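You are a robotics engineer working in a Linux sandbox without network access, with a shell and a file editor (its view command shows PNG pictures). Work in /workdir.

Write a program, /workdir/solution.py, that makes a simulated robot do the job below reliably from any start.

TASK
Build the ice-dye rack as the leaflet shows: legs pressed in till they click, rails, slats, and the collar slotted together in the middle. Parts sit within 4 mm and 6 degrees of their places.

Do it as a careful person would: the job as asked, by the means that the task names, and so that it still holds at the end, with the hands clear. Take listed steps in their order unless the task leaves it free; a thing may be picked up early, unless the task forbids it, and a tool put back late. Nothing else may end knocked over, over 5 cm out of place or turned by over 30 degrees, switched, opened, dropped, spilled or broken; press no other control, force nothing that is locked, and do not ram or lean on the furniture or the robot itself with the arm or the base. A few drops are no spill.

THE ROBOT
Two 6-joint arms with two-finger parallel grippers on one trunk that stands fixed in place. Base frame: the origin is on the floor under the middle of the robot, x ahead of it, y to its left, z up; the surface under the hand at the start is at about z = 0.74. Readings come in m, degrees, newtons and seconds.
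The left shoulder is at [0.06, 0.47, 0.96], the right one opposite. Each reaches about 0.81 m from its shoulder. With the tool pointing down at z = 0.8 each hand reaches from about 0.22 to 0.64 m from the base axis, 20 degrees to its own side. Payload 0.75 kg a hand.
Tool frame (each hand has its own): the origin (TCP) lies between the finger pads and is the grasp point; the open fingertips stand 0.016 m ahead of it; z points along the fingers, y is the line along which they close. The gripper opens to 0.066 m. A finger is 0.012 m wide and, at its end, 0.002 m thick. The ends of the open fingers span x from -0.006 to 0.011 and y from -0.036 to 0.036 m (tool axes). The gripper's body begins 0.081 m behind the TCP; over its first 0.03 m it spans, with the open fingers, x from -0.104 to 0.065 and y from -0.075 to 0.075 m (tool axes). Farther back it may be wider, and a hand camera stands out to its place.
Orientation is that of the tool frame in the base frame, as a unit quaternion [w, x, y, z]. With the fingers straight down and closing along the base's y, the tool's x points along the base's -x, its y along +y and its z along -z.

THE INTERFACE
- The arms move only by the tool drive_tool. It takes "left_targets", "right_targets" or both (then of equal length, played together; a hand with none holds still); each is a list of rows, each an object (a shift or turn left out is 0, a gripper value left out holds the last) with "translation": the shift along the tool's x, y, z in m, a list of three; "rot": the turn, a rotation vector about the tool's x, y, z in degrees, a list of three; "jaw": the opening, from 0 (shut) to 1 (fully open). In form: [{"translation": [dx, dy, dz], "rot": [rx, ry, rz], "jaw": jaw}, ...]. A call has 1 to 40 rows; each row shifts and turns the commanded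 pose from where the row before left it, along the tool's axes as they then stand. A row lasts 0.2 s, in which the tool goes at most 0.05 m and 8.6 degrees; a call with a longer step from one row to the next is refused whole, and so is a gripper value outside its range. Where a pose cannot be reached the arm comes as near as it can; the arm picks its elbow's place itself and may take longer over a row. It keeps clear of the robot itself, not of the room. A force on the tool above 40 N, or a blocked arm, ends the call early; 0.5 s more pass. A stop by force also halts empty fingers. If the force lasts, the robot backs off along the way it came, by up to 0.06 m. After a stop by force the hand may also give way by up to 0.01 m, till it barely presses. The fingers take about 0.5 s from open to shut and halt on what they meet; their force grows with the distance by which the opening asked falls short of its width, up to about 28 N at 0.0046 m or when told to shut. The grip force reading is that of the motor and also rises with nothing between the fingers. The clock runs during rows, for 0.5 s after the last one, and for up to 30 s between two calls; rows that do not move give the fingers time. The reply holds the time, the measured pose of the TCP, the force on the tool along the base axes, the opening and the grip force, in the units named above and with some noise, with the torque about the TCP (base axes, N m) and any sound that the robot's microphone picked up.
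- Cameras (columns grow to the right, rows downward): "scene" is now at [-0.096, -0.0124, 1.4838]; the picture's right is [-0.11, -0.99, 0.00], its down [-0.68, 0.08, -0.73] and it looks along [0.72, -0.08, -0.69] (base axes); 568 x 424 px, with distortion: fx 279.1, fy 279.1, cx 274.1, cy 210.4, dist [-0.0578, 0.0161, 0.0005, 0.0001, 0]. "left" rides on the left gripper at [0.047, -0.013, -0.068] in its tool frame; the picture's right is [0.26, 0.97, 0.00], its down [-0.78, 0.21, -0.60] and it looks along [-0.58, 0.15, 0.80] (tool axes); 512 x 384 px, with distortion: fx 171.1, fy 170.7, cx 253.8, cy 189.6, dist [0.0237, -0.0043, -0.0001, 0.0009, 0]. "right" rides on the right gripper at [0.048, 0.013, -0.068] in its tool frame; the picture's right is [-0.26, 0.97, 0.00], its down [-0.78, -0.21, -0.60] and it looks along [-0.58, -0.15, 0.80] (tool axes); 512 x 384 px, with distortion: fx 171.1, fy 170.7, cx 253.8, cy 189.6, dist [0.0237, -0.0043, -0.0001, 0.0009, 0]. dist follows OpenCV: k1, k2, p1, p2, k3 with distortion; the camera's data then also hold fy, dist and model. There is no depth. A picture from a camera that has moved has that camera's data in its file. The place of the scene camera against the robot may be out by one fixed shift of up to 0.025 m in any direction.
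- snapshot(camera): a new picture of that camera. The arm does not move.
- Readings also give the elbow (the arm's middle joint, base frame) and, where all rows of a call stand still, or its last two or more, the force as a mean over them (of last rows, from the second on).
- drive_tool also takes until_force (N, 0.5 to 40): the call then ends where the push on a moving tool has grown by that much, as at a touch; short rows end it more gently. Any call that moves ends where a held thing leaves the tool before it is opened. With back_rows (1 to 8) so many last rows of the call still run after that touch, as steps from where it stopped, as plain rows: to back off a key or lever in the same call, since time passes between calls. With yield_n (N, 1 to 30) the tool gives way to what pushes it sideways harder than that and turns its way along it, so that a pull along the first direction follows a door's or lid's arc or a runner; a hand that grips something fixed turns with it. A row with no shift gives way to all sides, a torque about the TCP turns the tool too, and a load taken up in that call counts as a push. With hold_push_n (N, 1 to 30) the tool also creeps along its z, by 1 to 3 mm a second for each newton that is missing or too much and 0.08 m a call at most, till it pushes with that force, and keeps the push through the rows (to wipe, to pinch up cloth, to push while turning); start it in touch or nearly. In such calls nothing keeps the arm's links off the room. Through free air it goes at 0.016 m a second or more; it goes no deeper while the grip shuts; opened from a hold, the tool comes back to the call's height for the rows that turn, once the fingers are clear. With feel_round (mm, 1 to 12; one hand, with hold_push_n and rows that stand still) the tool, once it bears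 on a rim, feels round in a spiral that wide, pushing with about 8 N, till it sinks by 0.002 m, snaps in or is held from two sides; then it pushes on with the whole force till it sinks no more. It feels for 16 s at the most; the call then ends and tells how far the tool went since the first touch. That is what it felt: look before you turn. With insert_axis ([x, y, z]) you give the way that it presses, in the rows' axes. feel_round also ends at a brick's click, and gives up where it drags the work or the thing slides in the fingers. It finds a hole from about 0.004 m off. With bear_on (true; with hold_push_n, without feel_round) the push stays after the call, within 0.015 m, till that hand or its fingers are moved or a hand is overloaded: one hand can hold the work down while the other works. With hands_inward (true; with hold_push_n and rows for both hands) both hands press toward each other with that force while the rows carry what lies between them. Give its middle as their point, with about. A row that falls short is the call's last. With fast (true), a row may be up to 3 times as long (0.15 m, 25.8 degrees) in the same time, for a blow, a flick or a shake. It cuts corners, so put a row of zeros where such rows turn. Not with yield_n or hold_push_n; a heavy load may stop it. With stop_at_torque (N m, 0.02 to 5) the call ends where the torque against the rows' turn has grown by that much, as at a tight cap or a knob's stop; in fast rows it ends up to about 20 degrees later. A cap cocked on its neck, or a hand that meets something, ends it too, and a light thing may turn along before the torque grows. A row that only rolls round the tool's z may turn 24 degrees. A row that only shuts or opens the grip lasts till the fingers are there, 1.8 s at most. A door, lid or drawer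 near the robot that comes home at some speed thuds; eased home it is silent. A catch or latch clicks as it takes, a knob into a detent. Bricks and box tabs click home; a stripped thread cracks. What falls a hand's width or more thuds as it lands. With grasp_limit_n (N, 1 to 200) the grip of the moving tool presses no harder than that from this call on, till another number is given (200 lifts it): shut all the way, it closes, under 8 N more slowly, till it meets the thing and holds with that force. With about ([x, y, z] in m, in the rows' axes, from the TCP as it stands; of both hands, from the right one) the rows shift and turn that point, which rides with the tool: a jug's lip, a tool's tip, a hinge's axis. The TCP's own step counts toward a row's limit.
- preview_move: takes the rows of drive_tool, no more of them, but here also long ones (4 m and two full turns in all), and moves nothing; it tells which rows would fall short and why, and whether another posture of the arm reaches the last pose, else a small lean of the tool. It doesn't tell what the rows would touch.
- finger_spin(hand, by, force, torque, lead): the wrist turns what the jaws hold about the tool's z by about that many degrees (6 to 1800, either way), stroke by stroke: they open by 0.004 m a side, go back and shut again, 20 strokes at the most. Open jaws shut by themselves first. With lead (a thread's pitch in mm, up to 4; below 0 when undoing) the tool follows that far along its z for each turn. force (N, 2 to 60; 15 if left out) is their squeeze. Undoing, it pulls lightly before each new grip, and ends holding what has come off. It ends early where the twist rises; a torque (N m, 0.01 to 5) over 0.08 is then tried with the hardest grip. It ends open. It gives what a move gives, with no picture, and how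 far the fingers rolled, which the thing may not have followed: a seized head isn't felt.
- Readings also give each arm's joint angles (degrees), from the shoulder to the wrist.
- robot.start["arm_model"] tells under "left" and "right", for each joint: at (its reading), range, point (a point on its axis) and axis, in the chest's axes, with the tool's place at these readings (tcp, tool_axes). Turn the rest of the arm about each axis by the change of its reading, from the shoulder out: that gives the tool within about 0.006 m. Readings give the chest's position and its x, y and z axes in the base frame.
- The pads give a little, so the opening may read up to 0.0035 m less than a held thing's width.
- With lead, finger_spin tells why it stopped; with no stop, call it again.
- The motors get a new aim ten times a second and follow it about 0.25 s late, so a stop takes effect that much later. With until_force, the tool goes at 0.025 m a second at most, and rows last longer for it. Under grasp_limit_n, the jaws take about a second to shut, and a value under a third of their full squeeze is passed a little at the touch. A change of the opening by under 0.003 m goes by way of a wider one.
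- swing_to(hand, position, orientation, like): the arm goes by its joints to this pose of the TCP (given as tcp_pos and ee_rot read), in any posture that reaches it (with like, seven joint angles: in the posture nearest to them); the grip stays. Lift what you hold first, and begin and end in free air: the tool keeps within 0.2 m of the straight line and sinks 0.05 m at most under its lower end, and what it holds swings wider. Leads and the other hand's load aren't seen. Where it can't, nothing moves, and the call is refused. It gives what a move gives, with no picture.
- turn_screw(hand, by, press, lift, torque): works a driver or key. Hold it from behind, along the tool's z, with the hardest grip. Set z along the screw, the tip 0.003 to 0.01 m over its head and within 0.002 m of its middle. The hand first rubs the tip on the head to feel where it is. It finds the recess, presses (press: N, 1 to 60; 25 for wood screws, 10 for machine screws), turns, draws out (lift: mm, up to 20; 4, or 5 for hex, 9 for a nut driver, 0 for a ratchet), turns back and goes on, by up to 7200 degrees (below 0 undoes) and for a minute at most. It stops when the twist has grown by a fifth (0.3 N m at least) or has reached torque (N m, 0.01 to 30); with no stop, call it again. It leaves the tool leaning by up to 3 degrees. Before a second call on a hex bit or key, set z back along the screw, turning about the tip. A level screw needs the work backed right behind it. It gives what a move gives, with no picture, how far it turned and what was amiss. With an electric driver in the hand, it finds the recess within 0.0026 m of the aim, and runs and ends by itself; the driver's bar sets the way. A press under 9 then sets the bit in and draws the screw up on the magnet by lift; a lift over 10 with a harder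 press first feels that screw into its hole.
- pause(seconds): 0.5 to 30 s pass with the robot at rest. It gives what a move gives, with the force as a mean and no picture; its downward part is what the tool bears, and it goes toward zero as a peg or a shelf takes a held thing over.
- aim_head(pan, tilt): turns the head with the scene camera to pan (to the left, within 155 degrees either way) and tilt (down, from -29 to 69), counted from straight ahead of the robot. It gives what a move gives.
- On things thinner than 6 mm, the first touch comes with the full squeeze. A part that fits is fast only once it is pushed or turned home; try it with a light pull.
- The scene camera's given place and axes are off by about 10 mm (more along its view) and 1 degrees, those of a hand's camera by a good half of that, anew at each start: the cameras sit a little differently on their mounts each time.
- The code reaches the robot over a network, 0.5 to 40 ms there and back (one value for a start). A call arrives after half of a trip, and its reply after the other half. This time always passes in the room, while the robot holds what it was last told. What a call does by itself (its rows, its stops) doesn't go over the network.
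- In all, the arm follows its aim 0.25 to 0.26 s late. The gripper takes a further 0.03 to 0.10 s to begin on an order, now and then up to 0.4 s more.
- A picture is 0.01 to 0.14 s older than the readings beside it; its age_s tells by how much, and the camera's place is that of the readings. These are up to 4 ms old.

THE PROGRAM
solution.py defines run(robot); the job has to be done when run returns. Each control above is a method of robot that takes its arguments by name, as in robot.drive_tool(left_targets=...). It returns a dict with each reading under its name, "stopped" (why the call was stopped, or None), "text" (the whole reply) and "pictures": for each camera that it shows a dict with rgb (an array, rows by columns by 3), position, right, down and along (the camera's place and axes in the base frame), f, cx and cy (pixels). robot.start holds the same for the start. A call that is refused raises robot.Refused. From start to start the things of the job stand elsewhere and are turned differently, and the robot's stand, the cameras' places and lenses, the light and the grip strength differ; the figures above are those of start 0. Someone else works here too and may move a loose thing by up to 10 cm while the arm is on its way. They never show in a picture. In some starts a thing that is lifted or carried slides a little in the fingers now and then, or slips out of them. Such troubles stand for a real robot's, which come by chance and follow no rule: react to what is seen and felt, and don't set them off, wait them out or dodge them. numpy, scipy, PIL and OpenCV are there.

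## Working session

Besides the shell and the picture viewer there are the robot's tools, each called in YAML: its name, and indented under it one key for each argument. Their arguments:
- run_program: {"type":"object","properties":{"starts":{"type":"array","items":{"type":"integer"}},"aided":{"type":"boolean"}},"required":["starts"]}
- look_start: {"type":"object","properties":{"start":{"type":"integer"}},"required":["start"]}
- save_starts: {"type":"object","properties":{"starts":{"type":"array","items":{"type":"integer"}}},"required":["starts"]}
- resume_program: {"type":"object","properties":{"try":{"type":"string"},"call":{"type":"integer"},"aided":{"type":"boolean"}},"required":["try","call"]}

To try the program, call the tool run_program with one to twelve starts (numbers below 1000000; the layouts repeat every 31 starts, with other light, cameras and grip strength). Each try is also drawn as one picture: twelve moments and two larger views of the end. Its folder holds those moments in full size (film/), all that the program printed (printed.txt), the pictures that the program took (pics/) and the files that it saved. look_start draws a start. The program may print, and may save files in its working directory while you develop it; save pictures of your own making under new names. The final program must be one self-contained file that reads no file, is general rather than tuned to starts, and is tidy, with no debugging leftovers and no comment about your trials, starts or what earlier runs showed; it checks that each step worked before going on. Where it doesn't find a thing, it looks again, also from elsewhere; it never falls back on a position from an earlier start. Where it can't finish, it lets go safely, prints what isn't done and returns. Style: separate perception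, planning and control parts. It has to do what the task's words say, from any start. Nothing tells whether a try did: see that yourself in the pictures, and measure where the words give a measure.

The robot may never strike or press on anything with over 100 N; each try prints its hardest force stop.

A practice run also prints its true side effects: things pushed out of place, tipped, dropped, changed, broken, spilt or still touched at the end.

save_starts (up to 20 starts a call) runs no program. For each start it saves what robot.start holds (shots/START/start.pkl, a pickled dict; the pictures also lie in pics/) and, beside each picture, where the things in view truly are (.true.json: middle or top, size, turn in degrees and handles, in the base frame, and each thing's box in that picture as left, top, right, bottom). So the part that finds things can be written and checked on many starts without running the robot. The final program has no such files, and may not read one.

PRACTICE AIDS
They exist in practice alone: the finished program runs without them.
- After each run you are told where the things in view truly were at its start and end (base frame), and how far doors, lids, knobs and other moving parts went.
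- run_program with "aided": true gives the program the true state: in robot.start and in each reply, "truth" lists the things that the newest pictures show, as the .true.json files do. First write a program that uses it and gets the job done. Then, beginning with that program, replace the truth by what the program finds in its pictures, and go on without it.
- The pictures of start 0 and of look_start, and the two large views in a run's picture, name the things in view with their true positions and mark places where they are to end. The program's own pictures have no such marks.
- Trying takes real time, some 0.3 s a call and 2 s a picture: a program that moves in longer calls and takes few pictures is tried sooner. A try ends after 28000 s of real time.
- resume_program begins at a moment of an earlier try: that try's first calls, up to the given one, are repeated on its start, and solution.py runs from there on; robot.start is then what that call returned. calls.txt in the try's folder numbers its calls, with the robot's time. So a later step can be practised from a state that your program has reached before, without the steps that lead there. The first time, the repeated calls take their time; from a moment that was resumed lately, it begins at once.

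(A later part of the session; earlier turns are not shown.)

```bash
cd /workdir && sed -n 258,318p src/f_sight.py; cat src/e_belief.py
```

```text
    def detect(self, kind, fallen):
        """Looks for the lost parts of a kind anywhere in the picture. One that may have fallen may lean, or lie on the rack."""
        belief, tried = self.belief, []
        while lost := [part for part in belief.of_kind(kind) if part.lost]:
            astray = fallen and kind in BARS and kind in belief.missing()
            supports = [BOARD_TOP] + (self._rack_tops()[-1:] if astray else [])
            finds = [self._find(kind, support, astray and self.name != 'scene', tried) for support in supports]
            best = max(filter(None, finds), key=lambda match: match.rank, default=None)
            if best is None:
                return
            tried.append(best.seed)
            self._adopt(min(lost, key=lambda p: 0.15 if p.local is None else norm(belief.pose(p)[:3, 3] - best.pose[:3, 3])), best)

    def _find(self, kind, support, leaning, tried):
        """The best credible fit at the first seed that has one."""
        evidence, free = self._evidence(kind)
        for centre, yaw in self._seeds(kind, evidence, free, support, tried):
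            ranges = np.linspace(0.92, 1.06, 8) if kind == 'board' else (1.0,)
            matches = [self._try(kind, T, scale=scale) for T in self._postures(kind, centre, yaw) for scale in ranges]
            matches += [self._try(kind, T, leaning=True) for T in self._leaning(kind, centre, yaw)] if leaning else []
            matches = [m for m in matches if self._credible(m, evidence * free) and self._on_table(kind, m.pose[:3, 3])]
            if matches:
                best = max(matches, key=lambda match: match.rank)
                best.seed = centre
                return best
            tried.append(centre)

    def _adopt(self, part, match):
        """Starts a part afresh from a find. Its resting height and level are known in the room, its place only from the camera."""
        if part is self.belief.pan and part.local is not None and match.pose[:3, 0] @ part.local[:3, 0] < 0:
            match.start, match.pose = (T @ flat_pose(0, 0, 0, math.pi) for T in (match.start, match.pose))
        upright_leg = part.kind == 'leg' and match.start[2, 2] > 0.9
        self.belief.put(part, match.start, match.doubt + spread(np.array([150, 150, 0]), EZ * 20 * (not upright_leg)))
        if part.kind in BARS:
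            lengthwise = np.r_[match.pose[:3, 0], 0, 0, 0] / (12 * MM)
            self._fuse(part, match.pose, np.outer(lengthwise, lengthwise), np.zeros(6), np.zeros((6, 6)))
        self._accept(part, match)
        part.lost, part.sightings, part.seat, self.matches[part] = False, 1, None, match

    def _other_posture(self, part, tracked):
        """A fresh fit of the part, resting on any side, if that is clearly better than the tracked fit."""
        T = self.belief.pose(part)
        long_axis = T[:3, 0] if part.kind != 'leg' else T[:3, 2] if abs(T[2, 2]) < 0.7 else T[:3, 3] - self.camera[:3, 3]
        postures = self._postures(part.kind, T[:3, 3], math.atan2(long_axis[1], long_axis[0]))
        matches = [self._try(part.kind, other, part) for other in postures]
        best = max((m for m in matches if m.clear and m.seen > 0.6 and self._rests(m)), key=lambda m: m.rank, default=None)
        if best and best.rank > self._rank(tracked) + 0.04:
            return best

    def _rests(self, match):
        """Whether a fit has a part borne at both halves and not sunk, as far as the camera's own doubt lets one tell."""
        belief, board, J = self.belief, self.belief.board, self._located()[1]
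        if self.name == 'scene' or match.shape is board.shape:
            return True
        on_board = not board.lost and (np.abs(apply(inv(belief.pose(board)), match.pose[:3, 3])) < board.shape.half - 0.01)[:2].all()
        points, slack = apply(match.pose, match.shape.wire), 5 * MM + 2 * math.sqrt(J[2] @ belief.P @ J[2])
        heights = points[:, 2] - (BOARD_TOP if on_board else TABLE)
        gaps = [heights - 0.015] + [p.shape.clearance(apply(inv(belief.pose(p)), points)) for p in belief.things() if not p.lost]
        borne = match.shape.wire[np.min(gaps, 0) < slack, 0]
        return heights.min() > -slack and (borne < 0).any() and (borne > 0).any()


# ======================================================================================
# Perception, part 2: one Kalman filter over the cameras, the arms and the parts
# ======================================================================================
SWIVEL = collections.defaultdict(lambda: 7.0, leg=2.8)  # degrees by which a held part may turn between the pads


class Part:
    """A thing on the table. Its pose is kept relative to its parent: None (the room), a hand, or the pan.

    A lost part didn't show where it was expected; it stays an obstacle there until it is found or forgotten.
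    One without sightings can't be tracked, only found afresh.
    """

    def __init__(self, kind, rows):
        self.kind, self.shape, self.rows = kind, SHAPES[kind], rows
        self.parent = self.local = None
        self.lost = True
        self.sightings = 0
        self.seat = None


class Belief:
    """The estimated errors of the scene camera and both arms, the parts' poses, and their joint covariance."""

    def __init__(self, start):
        self.arms = {hand: Arm(start, hand) for hand in HANDS}
        self.rows = {'scene': slice(0, 6), 'left': slice(6, 36), 'right': slice(36, 66)}
        self.errors = np.zeros(66)
        kinds = [kind for kind, count in COUNTS.items() for _ in range(count + SPARES.get(kind, 0))]
        self.parts = [Part(kind, slice(66 + 6 * i, 72 + 6 * i)) for i, kind in enumerate(kinds)]
        self.board, self.pan = self.parts[:2]
        self.P = np.diag(np.r_[np.zeros(6), Arm.DOUBT, Arm.DOUBT, np.zeros(6 * len(kinds))] ** 2)
        self.P[:6, :6] = spread(np.array([15, 15, 25]), 1.0, camera_pose(start['pictures']['scene'])[:3, :3])
        self.q, self.gap, self.seen_at = {}, {}, {}
        self.vain_searches = 0
        self.read(start)

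    def read(self, reading):
        for hand in HANDS:
            self.q[hand] = self.arms[hand].inverse(read_pose(reading, hand))
            self.gap[hand] = max(0.0, reading[hand + '_finger_gap'])
        self._cache = {}

    def error(self, hand):
        return self.errors[self.rows[hand]]

    def pose(self, thing):
        return self.locate(thing)[0]

    def locate(self, thing):
        """The pose of a hand or a part, and the Jacobian from the filter's state to its nudge."""
        if thing not in self._cache:
            T, J = np.eye(4), np.zeros((6, len(self.P)))
            if thing in HANDS:
                T, J[:, self.rows[thing]] = self.arms[thing].true_pose(self.q[thing], self.error(thing))
            elif thing is not None:
                T, J = self._child(thing.parent, thing.local, thing.rows)
            self._cache[thing] = T, J
        return self._cache[thing]

    def _child(self, parent, local, rows):
        base, J = self.locate(parent)
        T = base @ local
        J = lever(T[:3, 3] - base[:3, 3]) @ J
        J[:, rows] += both(base[:3, :3])
        return T, J

    def camera(self, name, given):
        if name == 'scene':
            return self._child(None, nudged(given, self.errors[self.rows[name]]), self.rows[name])
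        end = self.rows[name].stop
        return self._child(name, nudged(self.arms[name].mount, self.error(name)[Arm.MOUNT]), slice(end - 6, end))

    def relative(self, located, origin):
        """The pose of one located thing and the Jacobian of its nudge as seen from another."""
        (T, J), (base, J_base) = located, origin
        return T, J - lever(T[:3, 3] - base[:3, 3]) @ J_base

    def doubt(self, thing, origin):
        """The covariance of thing's pose relative to origin, in the room's axes."""
        J = self.relative(self.locate(thing), self.locate(origin))[1]
        return J @ self.P @ J.T

    def loosen(self, part, covariance):
        """Adds doubt, given in the room's axes, to a part's pose."""
        turn = both(self.pose(part.parent)[:3, :3])
        self.P[part.rows, part.rows] += turn.T @ covariance @ turn

    def wander(self, part):
        """How far a part may have been jogged, or have slid in the fingers."""
        T = self.pose(part)
        if part.parent in HANDS:
            tool = self.pose(part.parent)
            arm = lever(T[:3, 3] - tool[:3, 3])
            return arm @ spread(np.array([5, 0.2, 5]), np.array([0.6, SWIVEL[part.kind], 0.4]), tool[:3, :3]) @ arm.T
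        if part is self.pan:
            return spread(np.array([8, 8, 0.1]), np.array([0.02, 0.02, 3]))
        if part.kind == 'leg':
            return spread(6, np.array([5, 5, 0.1]), T[:3, :3])
        if part.parent is None and apply(T, part.shape.corners)[:, 2].min() < BOARD_TOP + 0.012:
            return spread(np.array([7, 7, 1.5]), np.array([1.2, 1.2, 4]))
        return spread(np.array([8, 5, 3]), np.array([4, 2.5, 4]), T[:3, :3])

    def age(self, hand):
        """The arm's local error is only as well known as the posture is near that of the last picture."""
        keep = math.exp(-norm(self.q[hand] - self.seen_at.get(hand, self.q[hand])) / (30 * DEG))
        self.seen_at[hand] = self.q[hand]
        rows = np.arange(len(self.P))[self.rows[hand]][Arm.SLACK]
        self.errors[rows] *= keep
        self.P[rows] *= keep
        self.P[:, rows] *= keep
        self.P[rows, rows] += (1 - keep ** 2 + 0.04) * Arm.DOUBT[Arm.SLACK] ** 2
        self._cache = {}

    def put(self, part, T, covariance, parent=None):
        """Starts a part afresh at a pose in its parent's frame."""
        part.parent, part.local = parent, T
        self.P[part.rows] = self.P[:, part.rows] = 0
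        self.P[part.rows, part.rows] = covariance
        self._cache = {}

    def forget(self, part):
        self.put(part, None, np.zeros((6, 6)))
        part.lost, part.seat, part.sightings = True, None, 0

    def mislay(self, part):
        """The part isn't where it was taken to be. It has to be found afresh, first near that place."""
        x, y, _ = self.pose(part)[:3, 3]
        self.put(part, flat_pose(x, y, BOARD_TOP, 0), spread(20, 5))
        part.lost, part.seat, part.sightings = True, None, 0

    def drop_doubles(self):
        """Where two entries have come to mean the same part, forgets the less trusted one."""
        for part in sorted(self.loose(), key=lambda part: part.sightings):
            if any(other is not part and not other.lost and coincide(part.shape, self.pose(part), self.pose(other))
                   for other in self.of_kind(part.kind)):
                self.forget(part)

    def attach(self, part, parent):
        """From now on the part rides with parent."""
        origin = self.locate(parent)
        T, J = self.relative(self.locate(part), origin)
        F = np.eye(len(self.P))
        F[part.rows] = both(origin[0][:3, :3]).T @ J
        self.P = F @ self.P @ F.T
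        part.parent, part.local = parent, inv(origin[0]) @ T
        self._cache = {}

    def shift(self, part, T):
        """Moves a part's estimate to T and leaves its covariance."""
        part.local = inv(self.pose(part.parent)) @ T
        self._cache = {}

    def fuse(self, predict, measured, information, pull=np.zeros(6)):
        """Iterated update by a measured pose. predict() gives the expected pose and its Jacobian."""
        total = np.zeros(len(self.P))
        for _ in range(3):
            expected, H = predict()
            cross_covariance = self.P @ H.T
            gain = cross_covariance @ np.linalg.inv(np.eye(6) + information @ H @ cross_covariance)
            step = gain @ (information @ (difference(measured, expected) + H @ total) + pull) - total
            total += step
            self._correct(step)
            if np.abs(step).max() < 0.003:
                break
        self.P -= gain @ information @ cross_covariance.T
        self.P = (self.P + self.P.T) / 2

    def _correct(self, step):
        self.errors += step[:len(self.errors)]
        for part in self.parts:
            if part.local is not None:
                part.local = nudged(part.local, step[part.rows])
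        self._cache = {}

    def pin(self, thing, origin, T, information):
        """Fuses the knowledge that thing lies at T in origin's frame; information is in origin's axes."""
        def predict():
            base = self.locate(origin)
            placed, J = self.relative(self.locate(thing), base)
            return inv(base[0]) @ placed, both(base[0][:3, :3]).T @ J

        self.fuse(predict, T, information)

    def of_kind(self, kind):
        return [part for part in self.parts if part.kind == kind]

    def loose(self, kind=None):
        """The parts that lie about, neither seated nor held."""
        return [part for part in self.parts[2:] if kind in (None, part.kind)
                and not part.lost and part.seat is None and part.parent not in HANDS]

    def things(self):
        """The pan and every part that may be in the way of a hand."""
        return [part for part in self.parts[1:] if part.local is not None and part.parent not in HANDS]

    def strayed(self):
        """The things without a seat that didn't show where they were expected."""
        return [part for part in self.things() if part.lost and not part.seat]

    def held(self):
        return next((part for part in self.parts if part.parent in HANDS), None)

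    def is_fast(self, part):
        """Whether a part stays where it is: the board, a leg that has clicked, a rail that the slats lie in."""
        if part.kind == 'rail' and part.seat:
            return sum(bool(slat.seat) and not slat.lost for slat in self.of_kind('slat')) > 2
        return part is self.board or (part.kind == 'leg' and part.seat is not None)

    def can_vanish(self, part):
        """Whether a poor match may mean that the part has gone: not so with what is held, clicked in or built upon."""
        if part is self.pan:
            return not any(rail.seat and not rail.lost for rail in self.of_kind('rail'))
        if part.kind == 'slat' and part.seat:
            return not any(wall.seat or wall.parent in HANDS for wall in self.of_kind('short wall'))
        return part.parent not in HANDS and not self.is_fast(part)

    def missing(self):
        """The kinds of which not all parts are seated or in sight."""
        return [kind for kind, count in COUNTS.items() if sum(bool(part.seat or not part.lost) for part in self.of_kind(kind)) < count]
```

```bash
cd /workdir && cat src/i_skills.py; cat tmp/g7.py; cat tmp/f2.py
```

```text
# ======================================================================================
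# Control, part 2: taking, handing over, lowering and letting go
# ======================================================================================
def tool_pose(hand, x, y, z, inward=0, pitch=0):
    """A pose on the hand's own side, with the fingers turned inward and pitched forward from straight down."""
    side = 1 if hand == 'left' else -1
    return pose((x, side * y, z), rot(EZ * -side * inward * DEG) @ rot(EY * -pitch * DEG) @ TOOL_DOWN)


def differs(A, B, shift, turn):
    """Whether two poses differ by more than so many mm or degrees."""
    change = difference(A, B)
    return norm(change[:3]) > shift * MM or norm(change[3:]) > turn * DEG


class Approach:
    """A hand's way to a goal. tool(level) is its pose level short of the goal; points() ride with the tool.

    The soft joints are most exact in small steps that all go one way, so it never steps back.
    An upward force of more than TOUCH newtons is more than their friction accounts for.
    """
    TOUCH = 5.0

    def __init__(self, motion, hand, tool, points):
        self.motion, self.hand, self.tool, self.points = motion, hand, tool, points
        self.level, self.up = 0.0, unit((tool(1) - tool(0.5))[:3, 3])

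    def _offsets(self):
        return apply(self.motion.belief.pose(self.hand), self.points()) - apply(self.tool(self.level), self.points())

    def height(self):
        return self.level + float((self._offsets() @ self.up).mean())

    def beside(self):
        return float(np.linalg.norm(cross(self._offsets(), self.up), axis=1).max())

    def jump(self, level, opening=None):
        self.level = level
        self.motion.line(self.hand, self.tool(level), opening, rest=1)

    def creep(self, low, step=3 * MM, slack=np.inf):
        """Steps on to the level low, and till the hand is within slack of it. Returns False at a touch."""
        stalls = 0
        while stalls < 5 and (self.level > low or self.height() > low + slack):
            height = self.height()
            self.level = min(self.level, max(low, min(self.level, height) - step, height - step - 4 * MM))
            self.motion.steer(self.hand, self.tool(self.level))
            if self.motion.upthrust(self.hand) * self.up[2] > self.TOUCH:
                return False
            stalls = stalls + 1 if self.height() > height - 0.5 * MM else 0
        return True

    def settle(self, tolerance, tries=3):
        """Steers on the spot till the hand is in line."""
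        for _ in range(tries):
            if self.beside() > tolerance:
                self.level = min(self.level, self.height())
                self.motion.steer(self.hand, self.tool(self.level))
        return self.beside() <= tolerance


class Skills:
    PARKED = (0.40, 0.398, 1.0, 12)
    PUSHES = {'leg': (4, 7, 10, 13, 16, 19), 'rail': (3,), 'slat': (), 'long wall': (), 'short wall': (2, 4)}

    def __init__(self, belief, eyes, planner, motion):
        self.belief, self.eyes, self.planner, self.motion = belief, eyes, planner, motion
        self.grasp = None

    # ---- moving --------------------------------------------------------------------
    def travel(self, hand, T, opening=None, rest=1):
        self.motion.anchor(hand)
        self.motion.forget_trim(hand)
        self.motion.follow({hand: self.planner.route(hand, self.motion.joints(hand, T))}, opening, rest)
        self.motion.anchor(hand)

    def park(self, *hands):
        for hand in sorted(hands, key=lambda hand: -self.belief.pose(hand)[2, 3]):
            T = tool_pose(hand, *self.PARKED)
            if differs(self.belief.pose(hand), T, 40, 25):
                self.travel(hand, T, rest=0)

    def draw_in(self):
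        """A left arm that is turned outward may have the airer between it and the table."""
        if self.belief.q['left'][0] > 5 * DEG:
            self.park('right')
            self.eyes.sweep('scene', ['board'])
            for q in [] if self.belief.board.lost else self.planner.way_in():
                self.motion.follow({'left': [q]})

    def visit(self, hand, T):
        """Takes an open hand to a place to look from."""
        self.park(OTHER[hand])
        self.travel(hand, T, FULL_OPENING, rest=2)

    def lift(self, hand, height, pace=0.015):
        self.motion.forget_trim(hand)
        self.motion.line(hand, shifted(self.belief.pose(hand), EZ * height), pace=pace)

    def recover(self):
        """After a stop: sees what is still held, frees the other fingers, and lifts low hands clear."""
        belief = self.belief
        self.motion.rest(HANDS[0], 3)
        part = belief.held()
        holder = part.parent if part and self.still_held(part) else None
        for hand in sorted(HANDS, key=lambda hand: hand == holder):
            if hand != holder:
                self.motion.grip(hand, belief.gap[hand] / MM + 12)
            if belief.pose(hand)[2, 3] < 0.93:
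                self.lift(hand, 0.06)

    # ---- taking --------------------------------------------------------------------
    def take(self, part, way):
        """Closes a hand on the part, looking twice on the way. Fails if the part isn't as the plan had it."""
        belief, motion, hand = self.belief, self.motion, way.hand
        planned = belief.pose(part)

        def tool(gap):
            return way.backed_off(belief.pose(part), gap)

        def as_planned():
            self.eyes.look(hand, part)
            return not part.lost and not differs(belief.pose(part), planned, 12, 10)

        wide = next((o for o in (FULL_OPENING, 48) if o > way.opening and self.planner.room(tool(0.06), o, part) > 8 * MM), way.opening)
        self.travel(hand, tool(0.07), wide)
        if not as_planned():
            return False
        approach = Approach(motion, hand, tool, lambda: [EZ * 0.012])
        approach.jump(0.026, way.opening)
        if as_planned():
            if approach.creep(0.014, 6 * MM):
                approach.settle((way.opening - way.grasp.width) * MM / 5)
                approach.creep(0, 5 * MM, slack=2.5 * MM)
            if -4.5 * MM < approach.height() < SHORTFALL[part.kind] and approach.beside() < 4.5 * MM:
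                excess = motion.grip(hand, 0) - way.grasp.width
                if -5 < excess < 2:
                    return True
                motion.grip(hand, way.opening)
                if excess < 0 and part.parent not in HANDS:
                    belief.mislay(part)
            belief.loosen(part, belief.wander(part))
            self.planner.mishaps[part, way.grasp] += 0.7
        motion.forget_trim(hand)
        motion.line(hand, way.backed_off(planned, 0.07))
        return False

    def hold(self, part, way):
        """The closed fingers centre and square the part; along them it stays as it was."""
        belief, grasp = self.belief, way.grasp
        change = difference(inv(belief.pose(way.hand)) @ way.backed_off(belief.pose(part), 0), np.eye(4))
        local = nudged(np.eye(4), change * (1, 0, 1, 0, 1, 0)) @ inv(way.symmetry @ grasp.T)
        arm, unsure = lever(local[:3, 3]), 1 if grasp.start is grasp.T else 2.5
        doubt = spread(np.array([1.0, 0.2, unsure]), np.array([0.5, 0.22 * SWIVEL[part.kind] * unsure, 0.3]))
        belief.put(part, local, arm @ doubt @ arm.T, way.hand)
        part.seat = None
        self.grasp = Grasp(inv(local), way.symmetry[:3, :3] @ grasp.approach, grasp.width, slacks=grasp.slacks)

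    def holding(self, part):
        """The held part as a source for the planner."""
        self.grasp.T = self.grasp.start = inv(part.local)
        return [Held(part.parent, self.grasp)]

    def still_held(self, part):
        """Whether the fingers still stand on the part; if not, it counts as lost below the hand."""
        if part.parent in HANDS and self.belief.gap[part.parent] / MM < self.grasp.width - 5:
            print(f'A {part.kind} has slipped out of the fingers; looking for it.')
            self.belief.mislay(part)
        return part.parent in HANDS

    def pick_up(self, part, way):
        self.park(OTHER[way.hand])
        if not self.take(part, way):
            return False
        self.hold(part, way)
        self.lift(way.hand, 0.06, pace=0.012)
        return self.still_held(part)

    def hand_over(self, part, plan):
        belief, motion, giver, grasp = self.belief, self.motion, part.parent, self.grasp
        self.travel(giver, plan.meeting @ inv(part.local))
        motion.steer(giver, plan.meeting @ inv(part.local), rest=2)
        belief.loosen(part, 0.1 * belief.wander(part))
        self.eyes.look(giver, part)
        if self.still_held(part) and self.take(part, plan.taker):
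            away = -belief.pose(part)[:3, :3] @ grasp.approach
            self.hold(part, plan.taker)
            motion.grip(giver, grasp.width + grasp.slacks[0][0])
            motion.forget_trim(giver)
            motion.line(giver, shifted(belief.pose(giver), away * 0.06))
            self.park(giver)
        else:
            self.planner.mishaps[part, plan.taker.grasp] += 0.3
            self.park(plan.taker.hand)

    def drag_pan(self, plan):
        """Pinches the pan's rim and slides the pan over the board."""
        belief, motion, pan, hand = self.belief, self.motion, self.belief.pan, plan.pick.hand
        self.park(OTHER[hand])
        if not self.take(pan, plan.pick):
            return
        start, way = belief.pose(hand), (plan.seat.T - belief.pose(pan))[:3, 3] * (1, 1, 0)
        with contextlib.suppress(Stopped):
            motion.line(hand, shifted(start, way + EZ * MM), pace=0.006, rest=1)
        motion.relax(hand)
        belief.shift(pan, shifted(belief.pose(pan), (belief.pose(hand) - start)[:3, 3] * (1, 1, 0)))
        belief.loosen(pan, belief.wander(pan))
        motion.grip(hand, plan.pick.opening)
        self.lift(hand, 0.09)

    # ---- placing -------------------------------------------------------------------
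    def way_down(self, part, way, seat, offset=np.zeros(6)):
        """The held part's way into a seat. Once it is guided, it takes what guides it along to the right place."""
        def tool(height):
            T = blend(self.belief.pose(seat.base) @ seat.T, self.planner.goal(seat), ramp(height, 4 * MM, 11 * MM))
            return nudged(T @ way.symmetry, offset + np.r_[EZ * height, 0, 0, 0]) @ inv(part.local)

        return Approach(self.motion, way.hand, tool, lambda: apply(part.local, part.shape.corners))

    def lower(self, part, way, seat, offset):
        """Lines the part up over its seat and lets it down. If it doesn't get home, it is lifted clear again."""
        belief, motion, hand = self.belief, self.motion, way.hand
        approach = self.way_down(part, way, seat, offset)
        hover = approach.tool(seat.entry + HOVER)
        self.travel(hand, hover)
        belief.loosen(part, 0.1 * belief.wander(part))
        self.eyes.look(hand, belief.pan, part)
        if not self.still_held(part) or belief.pan.lost or differs(approach.tool(seat.entry + HOVER), hover, 25, 8):
            return False
        approach.jump(seat.entry + 0.021)
        if not seat.base:
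            approach.creep(0, 6 * MM, slack=2 * MM)
            return self.still_held(part)
        self.eyes.look(hand, belief.pan)
        with contextlib.suppress(Stopped):
            if (self.fit if seat.entry else self.stand)(part, seat, approach):
                return self.still_held(part)
        motion.relax(hand)
        self.lift(hand, seat.entry + 0.015 - approach.height(), pace=0.008)
        return False

    def stand(self, part, seat, approach):
        """Brings a part that nothing guides down onto its place; a few times over, if it comes out beside it."""
        for tolerance in np.array([0.9, 1.1, 1.3, 2.0]) * MM:
            if approach.creep(4 * MM):
                approach.settle(tolerance, 2)
                approach.creep(MM, slack=2 * MM)
            if approach.beside() < tolerance or approach.height() > 5 * MM:
                break
            if tolerance < 2 * MM:
                approach.jump(0.016)
        return approach.height() < 5 * MM and approach.beside() < 2.5 * MM

    def fit(self, part, seat, approach):
        """Lets a part down into what guides it, and home. Returns whether it got there."""
        self.motion.sounds.clear()
        if approach.creep(seat.entry + 3 * MM):
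            if not approach.settle(1.3 * MM) and not approach.settle(3 * MM, 1):
                return False
            free = approach.creep(3 * MM)
            if part.kind == 'leg' and approach.height() < seat.guided:
                approach.jump(-2 * MM)
            elif free:
                approach.settle(1.5 * MM, 2)
                approach.creep(-1.5 * MM, slack=2.7 * MM)
        return self.press(part, seat, approach)

    def press(self, part, seat, approach):
        """Pushes a part harder and harder, as far as its kind allows, till it is home: a leg, till it clicks."""
        def home(slack):
            return 'snap' in self.motion.sounds if part.kind == 'leg' else approach.height() < slack

        for force in self.PUSHES[part.kind]:
            if home(3 * MM) or (force > 7 and approach.height() > seat.guided):
                break
            self.motion.bear(part.parent, force, self.belief.pose(part)[:3, 3])
        return home(3.5 * MM if part.kind == 'rail' else seat.guided)

    def ease_in(self, part, way, seat):
        """Takes a part that sits nearly right and slides it into place. Returns how it is held, or None."""
        self.park(OTHER[way.hand])
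        if self.take(part, way):
            symmetry = inv(seat.T) @ seat.nearest(inv(self.belief.pose(seat.base)) @ self.belief.pose(part))
            self.hold(part, way)
            way = Way(way.hand, self.grasp, symmetry, 0.0, way.opening)
            approach = self.way_down(part, way, seat)
            approach.level = approach.height()
            with contextlib.suppress(Stopped):
                approach.creep(MM)
                approach.settle(0.9 * MM, 6)
                self.press(part, seat, approach)
            return way

    def release(self, part, way, seat):
        """Lets go, draws the hand up, and looks whether the part has settled where it should."""
        belief, motion, hand = self.belief, self.motion, way.hand
        motion.relax(hand)
        belief.attach(part, seat.base)
        belief.loosen(part, 0.1 * belief.wander(part))
        belief.loosen(belief.pan, 0.02 * belief.wander(belief.pan))
        if seat.base:
            part.seat = seat
            belief.pin(part, seat.base, seat.nearest(part.local), seat.grip())
        motion.grip(hand, way.opening)
        self.lift(hand, 0.06)
        motion.follow({hand: []}, FULL_OPENING, rest=2)
        return self.eyes.look(hand, belief.pan, part)

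    def let_go(self, part):
        """The last resort for a part with no place to go: it is lowered where the hand parks, and let go of."""
        hand = part.parent
        self.park(hand)
        bodies = (part.shape, part.local), (make_gripper(66), np.eye(4))
        with contextlib.suppress(Stopped):
            for _ in range(20):
                gap = min(self.planner.gap_to_things(shape, self.belief.pose(hand) @ T, [], 0.06) for shape, T in bodies)
                if gap < 0.012:
                    break
                self.lift(hand, 0.008 - gap)
        self.motion.grip(hand, FULL_OPENING)
        self.belief.mislay(part)
        self.lift(hand, 0.08)
exec(open('/workdir/tmp/lk.py').read().split("if __name__")[0])
from PIL import Image
from scipy.optimize import least_squares
d=json.load(open('/workdir/runs/053_start1270/pics/149_right.json'))
rgb=np.array(Image.open('/workdir/runs/053_start1270/pics/149_right.png').convert('RGB'))
for n in range(6,24):
    b,camera,data,parts,search,truth=load('054_start1270',n)
    if camera=='right' and norm(np.array(data['position'])-d['position'])<0.03:
        print('look',n,data['position'],d['position'],data['along'],d['along'],[nm(p) for p in parts]); break
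else:
    n=9; b,camera,data,parts,search,truth=load('054_start1270',n)
arm=b.arms['right']; C=np.eye(4); C[:3,:3]=np.array([d['right'],d['down'],d['along']]).T; C[:3,3]=d['position']
b.q['right']=least_squares(lambda q:difference(arm.forward(q)@arm.mount,C)*(10,10,10,1,1,1),arm.inverse(C@inv(arm.mount))).x; b._cache={}; b.gap['right']=0.066
legs=b.of_kind('leg'); show=lambda:[(nm(p),np.round(b.pose(p)[:3,3]*1000),round(b.pose(p)[2,2],1),p.lost,p.sightings) for p in legs if p.local is not None and b.pose(p)[0,3]>0.6]
print(show())
leg=min((p for p in legs if p.local is not None),key=lambda p:norm(b.pose(p)[:2,3]-(0.633,-0.286)))
class R:
    def snapshot(s,camera): return {'pictures':{camera:dict(data,**{k:d[k] for k in('position','right','down','along')},rgb=rgb)}}
v=Eyes(R(),b).look('right',leg)
print(' '.join('%s:%.2f/%.1f'%(nm(p),m.score,m.seen) for p,m in v.matches.items())); print(show(), b.missing(), b.strayed())


_seen=collections.Counter(); _lower=Skills.lower
def lower(self,part,way,seat,offset):
    _seen[part.kind]+=bool(seat.base)
    b=self.belief
    if seat.base and part.kind=='rail' and _seen['rail']==2:
        hover=self.way_down(part,way,seat,offset).tool(seat.entry+HOVER); pan=b.pose(b.pan); out=pan[:3,1]*np.sign(seat.T[1,3])
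        T=shifted(hover,out*0.048); self.travel(way.hand,T); self.eyes.look(way.hand,b.pan,part)
        T=shifted(self.way_down(part,way,seat,offset).tool(-0.034),out*0.047)
        self.motion.line(way.hand,T,pace=0.01,rest=1); self.motion.steer(way.hand,T); self.motion.steer(way.hand,T)
        say('TEST DROP',name(part),name(b.pose(part)))
        self.motion.grip(way.hand,self.grasp.width+8); self.motion.rest(way.hand,3); self.lift(way.hand,0.06); self.motion.grip(way.hand,0)
        raise Stopped('test drop')
    if seat.base and part.kind=='short wall' and _seen['short wall']==2:
        hover=self.way_down(part,way,seat,offset).tool(0.045); pan=b.pose(b.pan); out=pan[:3,1]*-np.sign(pan[1,1]+pan[0,1]*0.3)
        self.travel(way.hand,shifted(hover,out*0.095+EZ*0.01)); say('TEST DROP',name(part),name(b.pose(part)))
        self.motion.grip(way.hand,self.grasp.width+10); self.motion.rest(way.hand,3); self.motion.grip(way.hand,0)
        raise Stopped('test drop')
    return _lower(self,part,way,seat,offset)
Skills.lower=lower
```

```bash
cd /workdir && grep -n "def " src/g_plan.py && sed -n '/def route/,/def way_in/p' src/g_plan.py | head -80; sed -n '/def viewpoints/,/^    def /p' src/g_plan.py; sed -n '/def free_places/,/def pan_place/p' src/g_plan.py; cat src/z_debug.py | head -130
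```

```text
14:    def __init__(self, kind, T, base=None, step=0, entry=0.0, guided=0.0):
17:    def grip(self):
22:    def nearest(self, T):
27:def leaflet_seats(pan):
38:def symmetries(kind):
50:    def __init__(self, T, approach, width, cost=0.0, slacks=((22, 0.0), (11, 0.3)), start=None):
55:    def askew(self, angle):
62:def grasp_family(approach, closing, width, depth, sites, cost=0.0, **options):
73:def grasp_sites(kind):
75:    def along(places, z=0.0):
92:def grasps_for(kind):
98:def picks_for(kind):
125:    def __init__(self, hand, grasp, symmetry, cost, opening=0.0):
128:    def tool(self, T):
131:    def backed_off(self, T, gap):
142:    def __init__(self, planner, hand, part, T, grasps, lift=None):
155:    def best(self, index):
177:    def __init__(self, hand, grasp):
180:    def best(self, index):
187:    def __init__(self, cost, part=None, seat=None, pick=None, place=None, taker=None, meeting=None):
195:def cheapest(plans):
203:    def __init__(self, belief, gone=(), filled=()):
208:    def strain(self, hand, tools):
220:    def gap_to_things(self, shape, T, without, beyond, give=6 * MM):
235:    def room(self, tool, opening, part):
241:    def goal(self, seat):
249:    def slots(self, seat):
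254:    def off_seat(self, part, seat):
262:    def can_ease(self, part, seat):
268:    def near_edge(self, x):
272:    def over_pan(self, part):
276:    def spots(self, part, T=None):
279:    def choose(self, parts, seat):
290:    def covered(self, part):
296:    def easiest_pick(self, part):
301:    def make_room(self, part):
312:    def shut_in(self, seats):
317:        def effort(part, last_step):
324:    def lids(self, part):
333:    def direct(self, part, sources, seat):
349:    def transfer(self, part, sources, seat):
358:    def relay(self, part, sources, seat, method=None):
363:    def detour(self, part, sources, seat):
369:    def _by_way_of(self, places, part, sources, seat, there, onward):
380:    def aside(self, part, sources, near, keep_out=()):
395:    def free_places(self, part, R, near, keep_out=()):
400:        def cover(outlines):
406:        def depth(mask, points):
427:    def in_the_way(self, T):
434:    def pan_place(self, seats, trapped):
440:        def effort(T, seat):
446:        def trouble(T):
461:    def _by_handover(self, part, source, target, seat, best):
492:    def _meeting(self, part, giver, taker):
513:    def viewpoints(self, point, reach):
533:    def way_in(self):
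543:    def route(self, hand, q_goal):
    def route(self, hand, q_goal):
        """Joint readings that lead a hand and its load to q_goal, raised on the way as far as needed."""
        belief = self.belief
        arm, q_now, error = belief.arms[hand], belief.q[hand], belief.error(hand)
        bodies = [(make_gripper(2 * round(belief.gap[hand] / MM / 2)), np.eye(4))]
        bodies += [(part.shape, part.local) for part in belief.parts if part.parent == hand and not part.lost]
        other = make_gripper(66), belief.pose(OTHER[hand])
        count = int(np.clip(np.abs(q_goal - q_now).max() / (6 * DEG), 3, 16))
        best = np.inf, None
        for lift in np.array([0, 3, 6, 10, 14, 19, 25]) * DEG:
            corners = [arm.raised(q_now, lift), arm.raised(q_goal, lift)]
            cost = lift / DEG * 0.01
            for q in np.linspace(*corners, count + 1)[1:-1]:
                tool = arm.true_pose(q, error)[0]
                gap = min(min(self.gap_to_things(shape, tool @ T, [], 0.03), distance(shape, tool @ T, *other, 0.03))
                          for shape, T in bodies)
                cost += ramp(gap, 0.028, -0.01) ** 2 * 5
                if cost > best[0]:
                    break
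            best = min(best, (cost, corners * int(lift > 0) + [q_goal]), key=lambda item: item[0])
            if best[0] < lift / DEG * 0.01 + 0.03:
                break
        return best[1]
    def viewpoints(self, point, reach):
        """Hands and tool poses whose camera looks at a point from reach away: the easiest, then unlike ones."""
        options = []
        for hand, turn, pitch in itertools.product(HANDS, (0, -60, 60), (-15, 0, 15, 30)):
            arm = self.belief.arms[hand]
            heading = math.atan2(*(point - arm.shoulder)[1::-1]) + turn * DEG
            R = rot(EZ * heading) @ rot(EY * -pitch * DEG) @ TOOL_DOWN
            camera = pose(R=R) @ arm.mount
            T = pose(point - camera[:3, 2] * reach - camera[:3, 3], R)
            options.append([float(self.strain(hand, T)) + (pitch + 15) / 40 + abs(turn) / 300, hand, T, heading])
        while True:
            best = min(options, key=lambda option: option[0])
            if not np.isfinite(best[0]):
                return
            if self.gap_to_things(make_gripper(66), best[2], [], 0.03) > 0.025:
                yield best[1], best[2]
                for option in options:
                    option[0] += 1.5 * ramp(abs(wrap(option[3] - best[3])), 70 * DEG, 0)
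            best[0] = np.inf

    def way_in(self):
    def free_places(self, part, R, near, keep_out=()):
        """Prices and seats, cheapest first, at which the part, turned by R, rests on the board or in the pan."""
        belief, cell, origin = self.belief, 0.004, np.array([0.1, -0.8])
        board, pan = belief.pose(belief.board), belief.pose(belief.pan)

        def cover(outlines):
            mask = np.zeros((400, 200), np.uint8)
            for points in outlines:
                cv2.fillConvexPoly(mask, cv2.convexHull(np.round((points[:, :2] - origin) / cell).astype(np.int32)), 1)
            return mask

        def depth(mask, points):
            return sample(cv2.distanceTransform(mask, cv2.DIST_L2, 3), (points - origin) / cell) * cell

        outlines = [apply(board, hull) for hull in FITTINGS.hulls + LEAFLET.hulls] + [apply(pan, hull) for hull in belief.pan.shape.hulls[:-1]]
        outlines += [apply(belief.pose(p), p.shape.corners) for p in belief.things() if p not in (part, belief.pan)]
        length, width, height = np.abs(R) @ part.shape.half
        x, y, yaw = (a.ravel() for a in np.meshgrid(np.arange(0.25, 0.72, 0.012), np.arange(-0.56, 0.5, 0.012),
                                                    np.arange(0, 180, 15 if length > width else 180) * DEG))
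        centres = np.c_[x, y]
        spines = centres[:, None] + np.c_[np.cos(yaw), np.sin(yaw)][:, None] * np.linspace(-1, 1, 9)[:, None] * (length - width)
        clear = depth(1 - cover(outlines + list(keep_out)), spines).min(1) - width
        borne = depth(cover([apply(board, belief.board.shape.corners)]), spines[:, 1:-1]).min(1) > width + 0.006
        prices = 1.5 * ramp(clear, 0.035, 0.012) + 2 * np.linalg.norm(centres - near, axis=1) + self.near_edge(x)
        prices[~borne | (clear < 0.012)] = np.inf
        while np.isfinite(prices.min()):
            i = prices.argmin()
            in_pan = (np.abs(apply(inv(pan), (x[i], y[i], pan[2, 3]))) < belief.pan.shape.half).all()
            floor = pan[2, 3] + PAN_FLOOR if in_pan else pan[2, 3] - belief.pan.shape.half[2]
            yield prices[i], Seat(part.kind, flat_pose(x[i], y[i], floor + height, yaw[i]) @ pose(R=R))
            prices[(np.linalg.norm(centres - centres[i], axis=1) < 0.04) & (np.abs(wrap(2 * (yaw - yaw[i]))) < 70 * DEG)] = np.inf

    def in_the_way(self, T):
        """The loose parts that the pan would sweep up on its way to T."""
        belief = self.belief
        stations = [blend(belief.pose(belief.pan), T, share) for share in (0.25, 0.5, 0.75, 1)]
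        return [part for part in belief.loose()
                if min(distance(part.shape, belief.pose(part), belief.pan.shape, at) for at in stations) < 8 * MM]

    def pan_place(self, seats, trapped):


# ---------------- debug layer (never part of the final program) ----------------
import pickle, time, os
np.set_printoptions(precision=1, suppress=True, linewidth=200)
KIND={'drip pan':'pan','notched rail':'rail','rack slat':'slat','rack leg':'leg','long collar wall':'long wall','short collar wall':'short wall'}
class Dbg:
    f=None; n=0; b=None; depth=0; truth=None; calls=[]; t=0
def say(*a):
    if Dbg.f is None: Dbg.f=open('debug.txt','w',buffering=1)
    print('%6.1f %4.0f'%(Dbg.t,time.process_time()),' '*Dbg.depth,*a,file=Dbg.f)
def name(x):
    if isinstance(x,Part): return '%s%d'%(x.kind[:2],(x.rows.start-66)//6)
    if isinstance(x,Way):
        G=x.grasp.T; return '%s[site %s%s lean %.0f open %.0f c%.1f]'%(x.hand[0],G[:3,3]*1000,'' if x.grasp.start is G else ' askew',math.degrees(math.asin(np.clip(cross(x.grasp.approach,G[:3,2])@G[:3,1],-1,1))),x.opening,x.cost)
    if isinstance(x,Seat): return 'seat(%s %.0f %.0f)'%(x.kind,*(x.T[:2,3]*1000))
    if isinstance(x,Plan): return 'plan c%.1f %s %s%s -> %s %s'%(x.cost,name(x.part),name(x.pick),' HANDOVER' if x.taker else '',name(x.place),name(x.seat))
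    if hasattr(x,"matches"): return ""
    if isinstance(x,np.ndarray): return str(x[:3,3]*1000) if x.shape==(4,4) else str(x*1000)
    if isinstance(x,(tuple,list)): return '('+' '.join(map(name,x))+')'
    if isinstance(x,float): return '%.4g'%x
    return '' if callable(x) else str(x)
def traced(cls,fn,quiet=False):
    if not hasattr(cls,fn): return
    orig=getattr(cls,fn)
    def wrapper(self,*a,**k):
        if not quiet: say('>',fn,*[name(x) for x in a])
        Dbg.depth+=1
        try: r=orig(self,*a,**k)
        finally: Dbg.depth-=1
        if r is not None or quiet: say('<',fn,*([name(x) for x in a] if quiet else []),'=',name(r))
        return r
    setattr(cls,fn,wrapper)
for fn in 'survey search rethink inspect confirm reseat review move deliver put_down unclick finish'.split(): traced(Builder,fn)
for fn in 'recover take hand_over drag_pan lower release let_go ease_in rake'.split(): traced(Skills,fn)
traced(Planner,'pan_place',True)
_accept=Builder.accept
def accept(self,part,seat,match):
    own=difference(self.belief.pose(part),self.belief.pose(seat.base)@seat.T); R=self.belief.pose(seat.base)[:3,:3]
    sh,tn=self.planner.off_seat(part,seat); say('ACCEPT?',name(part),R.T@own[:3]*1000,'%.1f mm %.1f deg'%(sh*1000,tn/DEG)); _accept(self,part,seat,match)
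Builder.accept=accept
def _wrap_fit(fn):
    orig=getattr(Skills,fn)
    def w(self,part,seat,approach):
        r=None
        try: r=orig(self,part,seat,approach); return r
        finally: say('DESCENDED',r,'h %.1f beside %.1f'%(approach.height()*1000,approach.beside()*1000),self.motion.sounds)
    setattr(Skills,fn,w)
_wrap_fit('fit'); _wrap_fit('stand')
_next=Builder.next_move
def next_move(self):
    if Dbg.t>CAP: say('TIME CAP'); return False
    try: return _next(self)
    except Stopped: raise
    except Exception:
        import traceback; say('STOPPED EXC',traceback.format_exc()); print('EXC',traceback.format_exc()[-600:]); raise
Builder.next_move=next_move
CAP=2000
_bear=Motion.bear
def bear(self,hand,force,point):
    a=self.belief.pose(hand); _bear(self,hand,force,point); say('bear',force,'moved',difference(self.belief.pose(hand),a)[:3]*1000,'F',np.array(self.reply[hand+'_ft_force']))
Motion.bear=bear
_finish=Builder.finish
def finish(self):
    _finish(self); dump()
    for p in self.belief.parts:
        if p.seat: say('END',name(p),name(p.seat),(p.local-p.seat.T)[:3,3]*1000)
Builder.finish=finish
traced(Motion,'grip',True)
_init=Builder.__init__
def init(self,robot):
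    _init(self,robot); Dbg.b=self; os.makedirs('looks',exist_ok=True)
    pickle.dump({k:v for k,v in robot.start.items()},open('looks/start.pkl','wb'))
Builder.__init__=init
def state(b):
    e,P,parts=b.errors.copy(),b.P.copy(),[dict(vars(p)) for p in b.parts]
    for d in parts:
        d.pop('shape'); d['parent']=b.parts.index(d['parent']) if isinstance(d['parent'],Part) else d['parent']
        d['seat']=d['seat'] and {k:v for k,v in vars(d['seat']).items() if k!='base'}
    return e,P.astype(np.float64),parts,dict(b.q),dict(b.gap),dict(b.seen_at)
_shoot=Eyes.shoot
def shoot(self,camera):
    r=self.robot.snapshot(camera=camera); Dbg.truth=r.get('truth'); return r['pictures'][camera]
Eyes.shoot=shoot
_study=Eyes.study
def study(self,camera,data,parts,search=(),fallen=False):
    b=self.belief; Dbg.n+=1
    ok,png=cv2.imencode('.png',np.asarray(data['rgb'],np.uint8))
    pickle.dump((state(b),camera,dict(data,rgb=png),[b.parts.index(p) for p in parts],list(search),Dbg.truth),open('looks/%03d.pkl'%Dbg.n,'wb'))
    before={p:inv(b.pose(camera))@b.pose(p) for p in parts if p.local is not None and camera in HANDS}
    v=_study(self,camera,data,parts,search,fallen); out=[]
    for p,m in v.matches.items():
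        txt='%s:%.2f/%.1f%s'%(name(p),m.score,m.seen,'' if m.good else ' LOST' if p.lost else ' bad')
        if p in before and p in parts[:2]:
            d=difference(inv(b.pose(camera))@b.pose(p),before[p]); txt+=' d%s %s'%(d[:3]*1000,d[3:]/DEG)
        out.append(txt)
    say('look',Dbg.n,camera,' '.join(out))
    return v
Eyes.study=study
_send=Motion.send
def send(self,rows):
    try: _send(self,rows)
    finally:
        rep=self.reply; Dbg.t=rep['t']
        Dbg.calls.append({k:v for k,v in rep.items() if k not in('truth','pictures','text')}|{'aim':dict(self.aim),'goal':dict(self.goal),'side':dict(self.side),'trim':dict(self.trim),'held':bool(self.belief.held()),'rows':{h:len(x) for h,x in rows.items()}})
        if rep['stopped']: say('STOPPED',rep['stopped'])
        if any('out of reach' in k for k in rep): say('STOPPED',rep['text'][:200].replace('\n',' '),[v for k,v in rep.items() if 'out of reach' in k])
        if rep.get('heard'): say('SOUND',repr(rep['heard']))
Motion.send=send
_anchor=Motion.anchor
def anchor(self,hand):
    r=self.reply; was=self.steps[hand]>self.MOST_STEPS; d=(self.goal[hand]-self.belief.q[hand])/DEG; _anchor(self,hand)
    if self.reply is not r or was: say('ANCHOR',hand,'adrift' if was else d,'refused' if self.reply is r else 'moved %s'%(difference(read_pose(self.reply,hand),read_pose(r,hand))[:3]*1000))
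Motion.anchor=anchor
_steer=Motion.steer
def steer(self,hand,T,*a,**k):
    r=_steer(self,hand,T,*a,**k); d=difference(self.belief.pose(hand),T)
    say('steer z%.1f err'%(T[2,3]*1000),d[:3]*1000,d[3:]/DEG,'F',np.array(self.reply[hand+'_ft_force'])); return r
Motion.steer=steer
def dump(): pickle.dump(Dbg.calls,open('calls.pkl','wb'))
```

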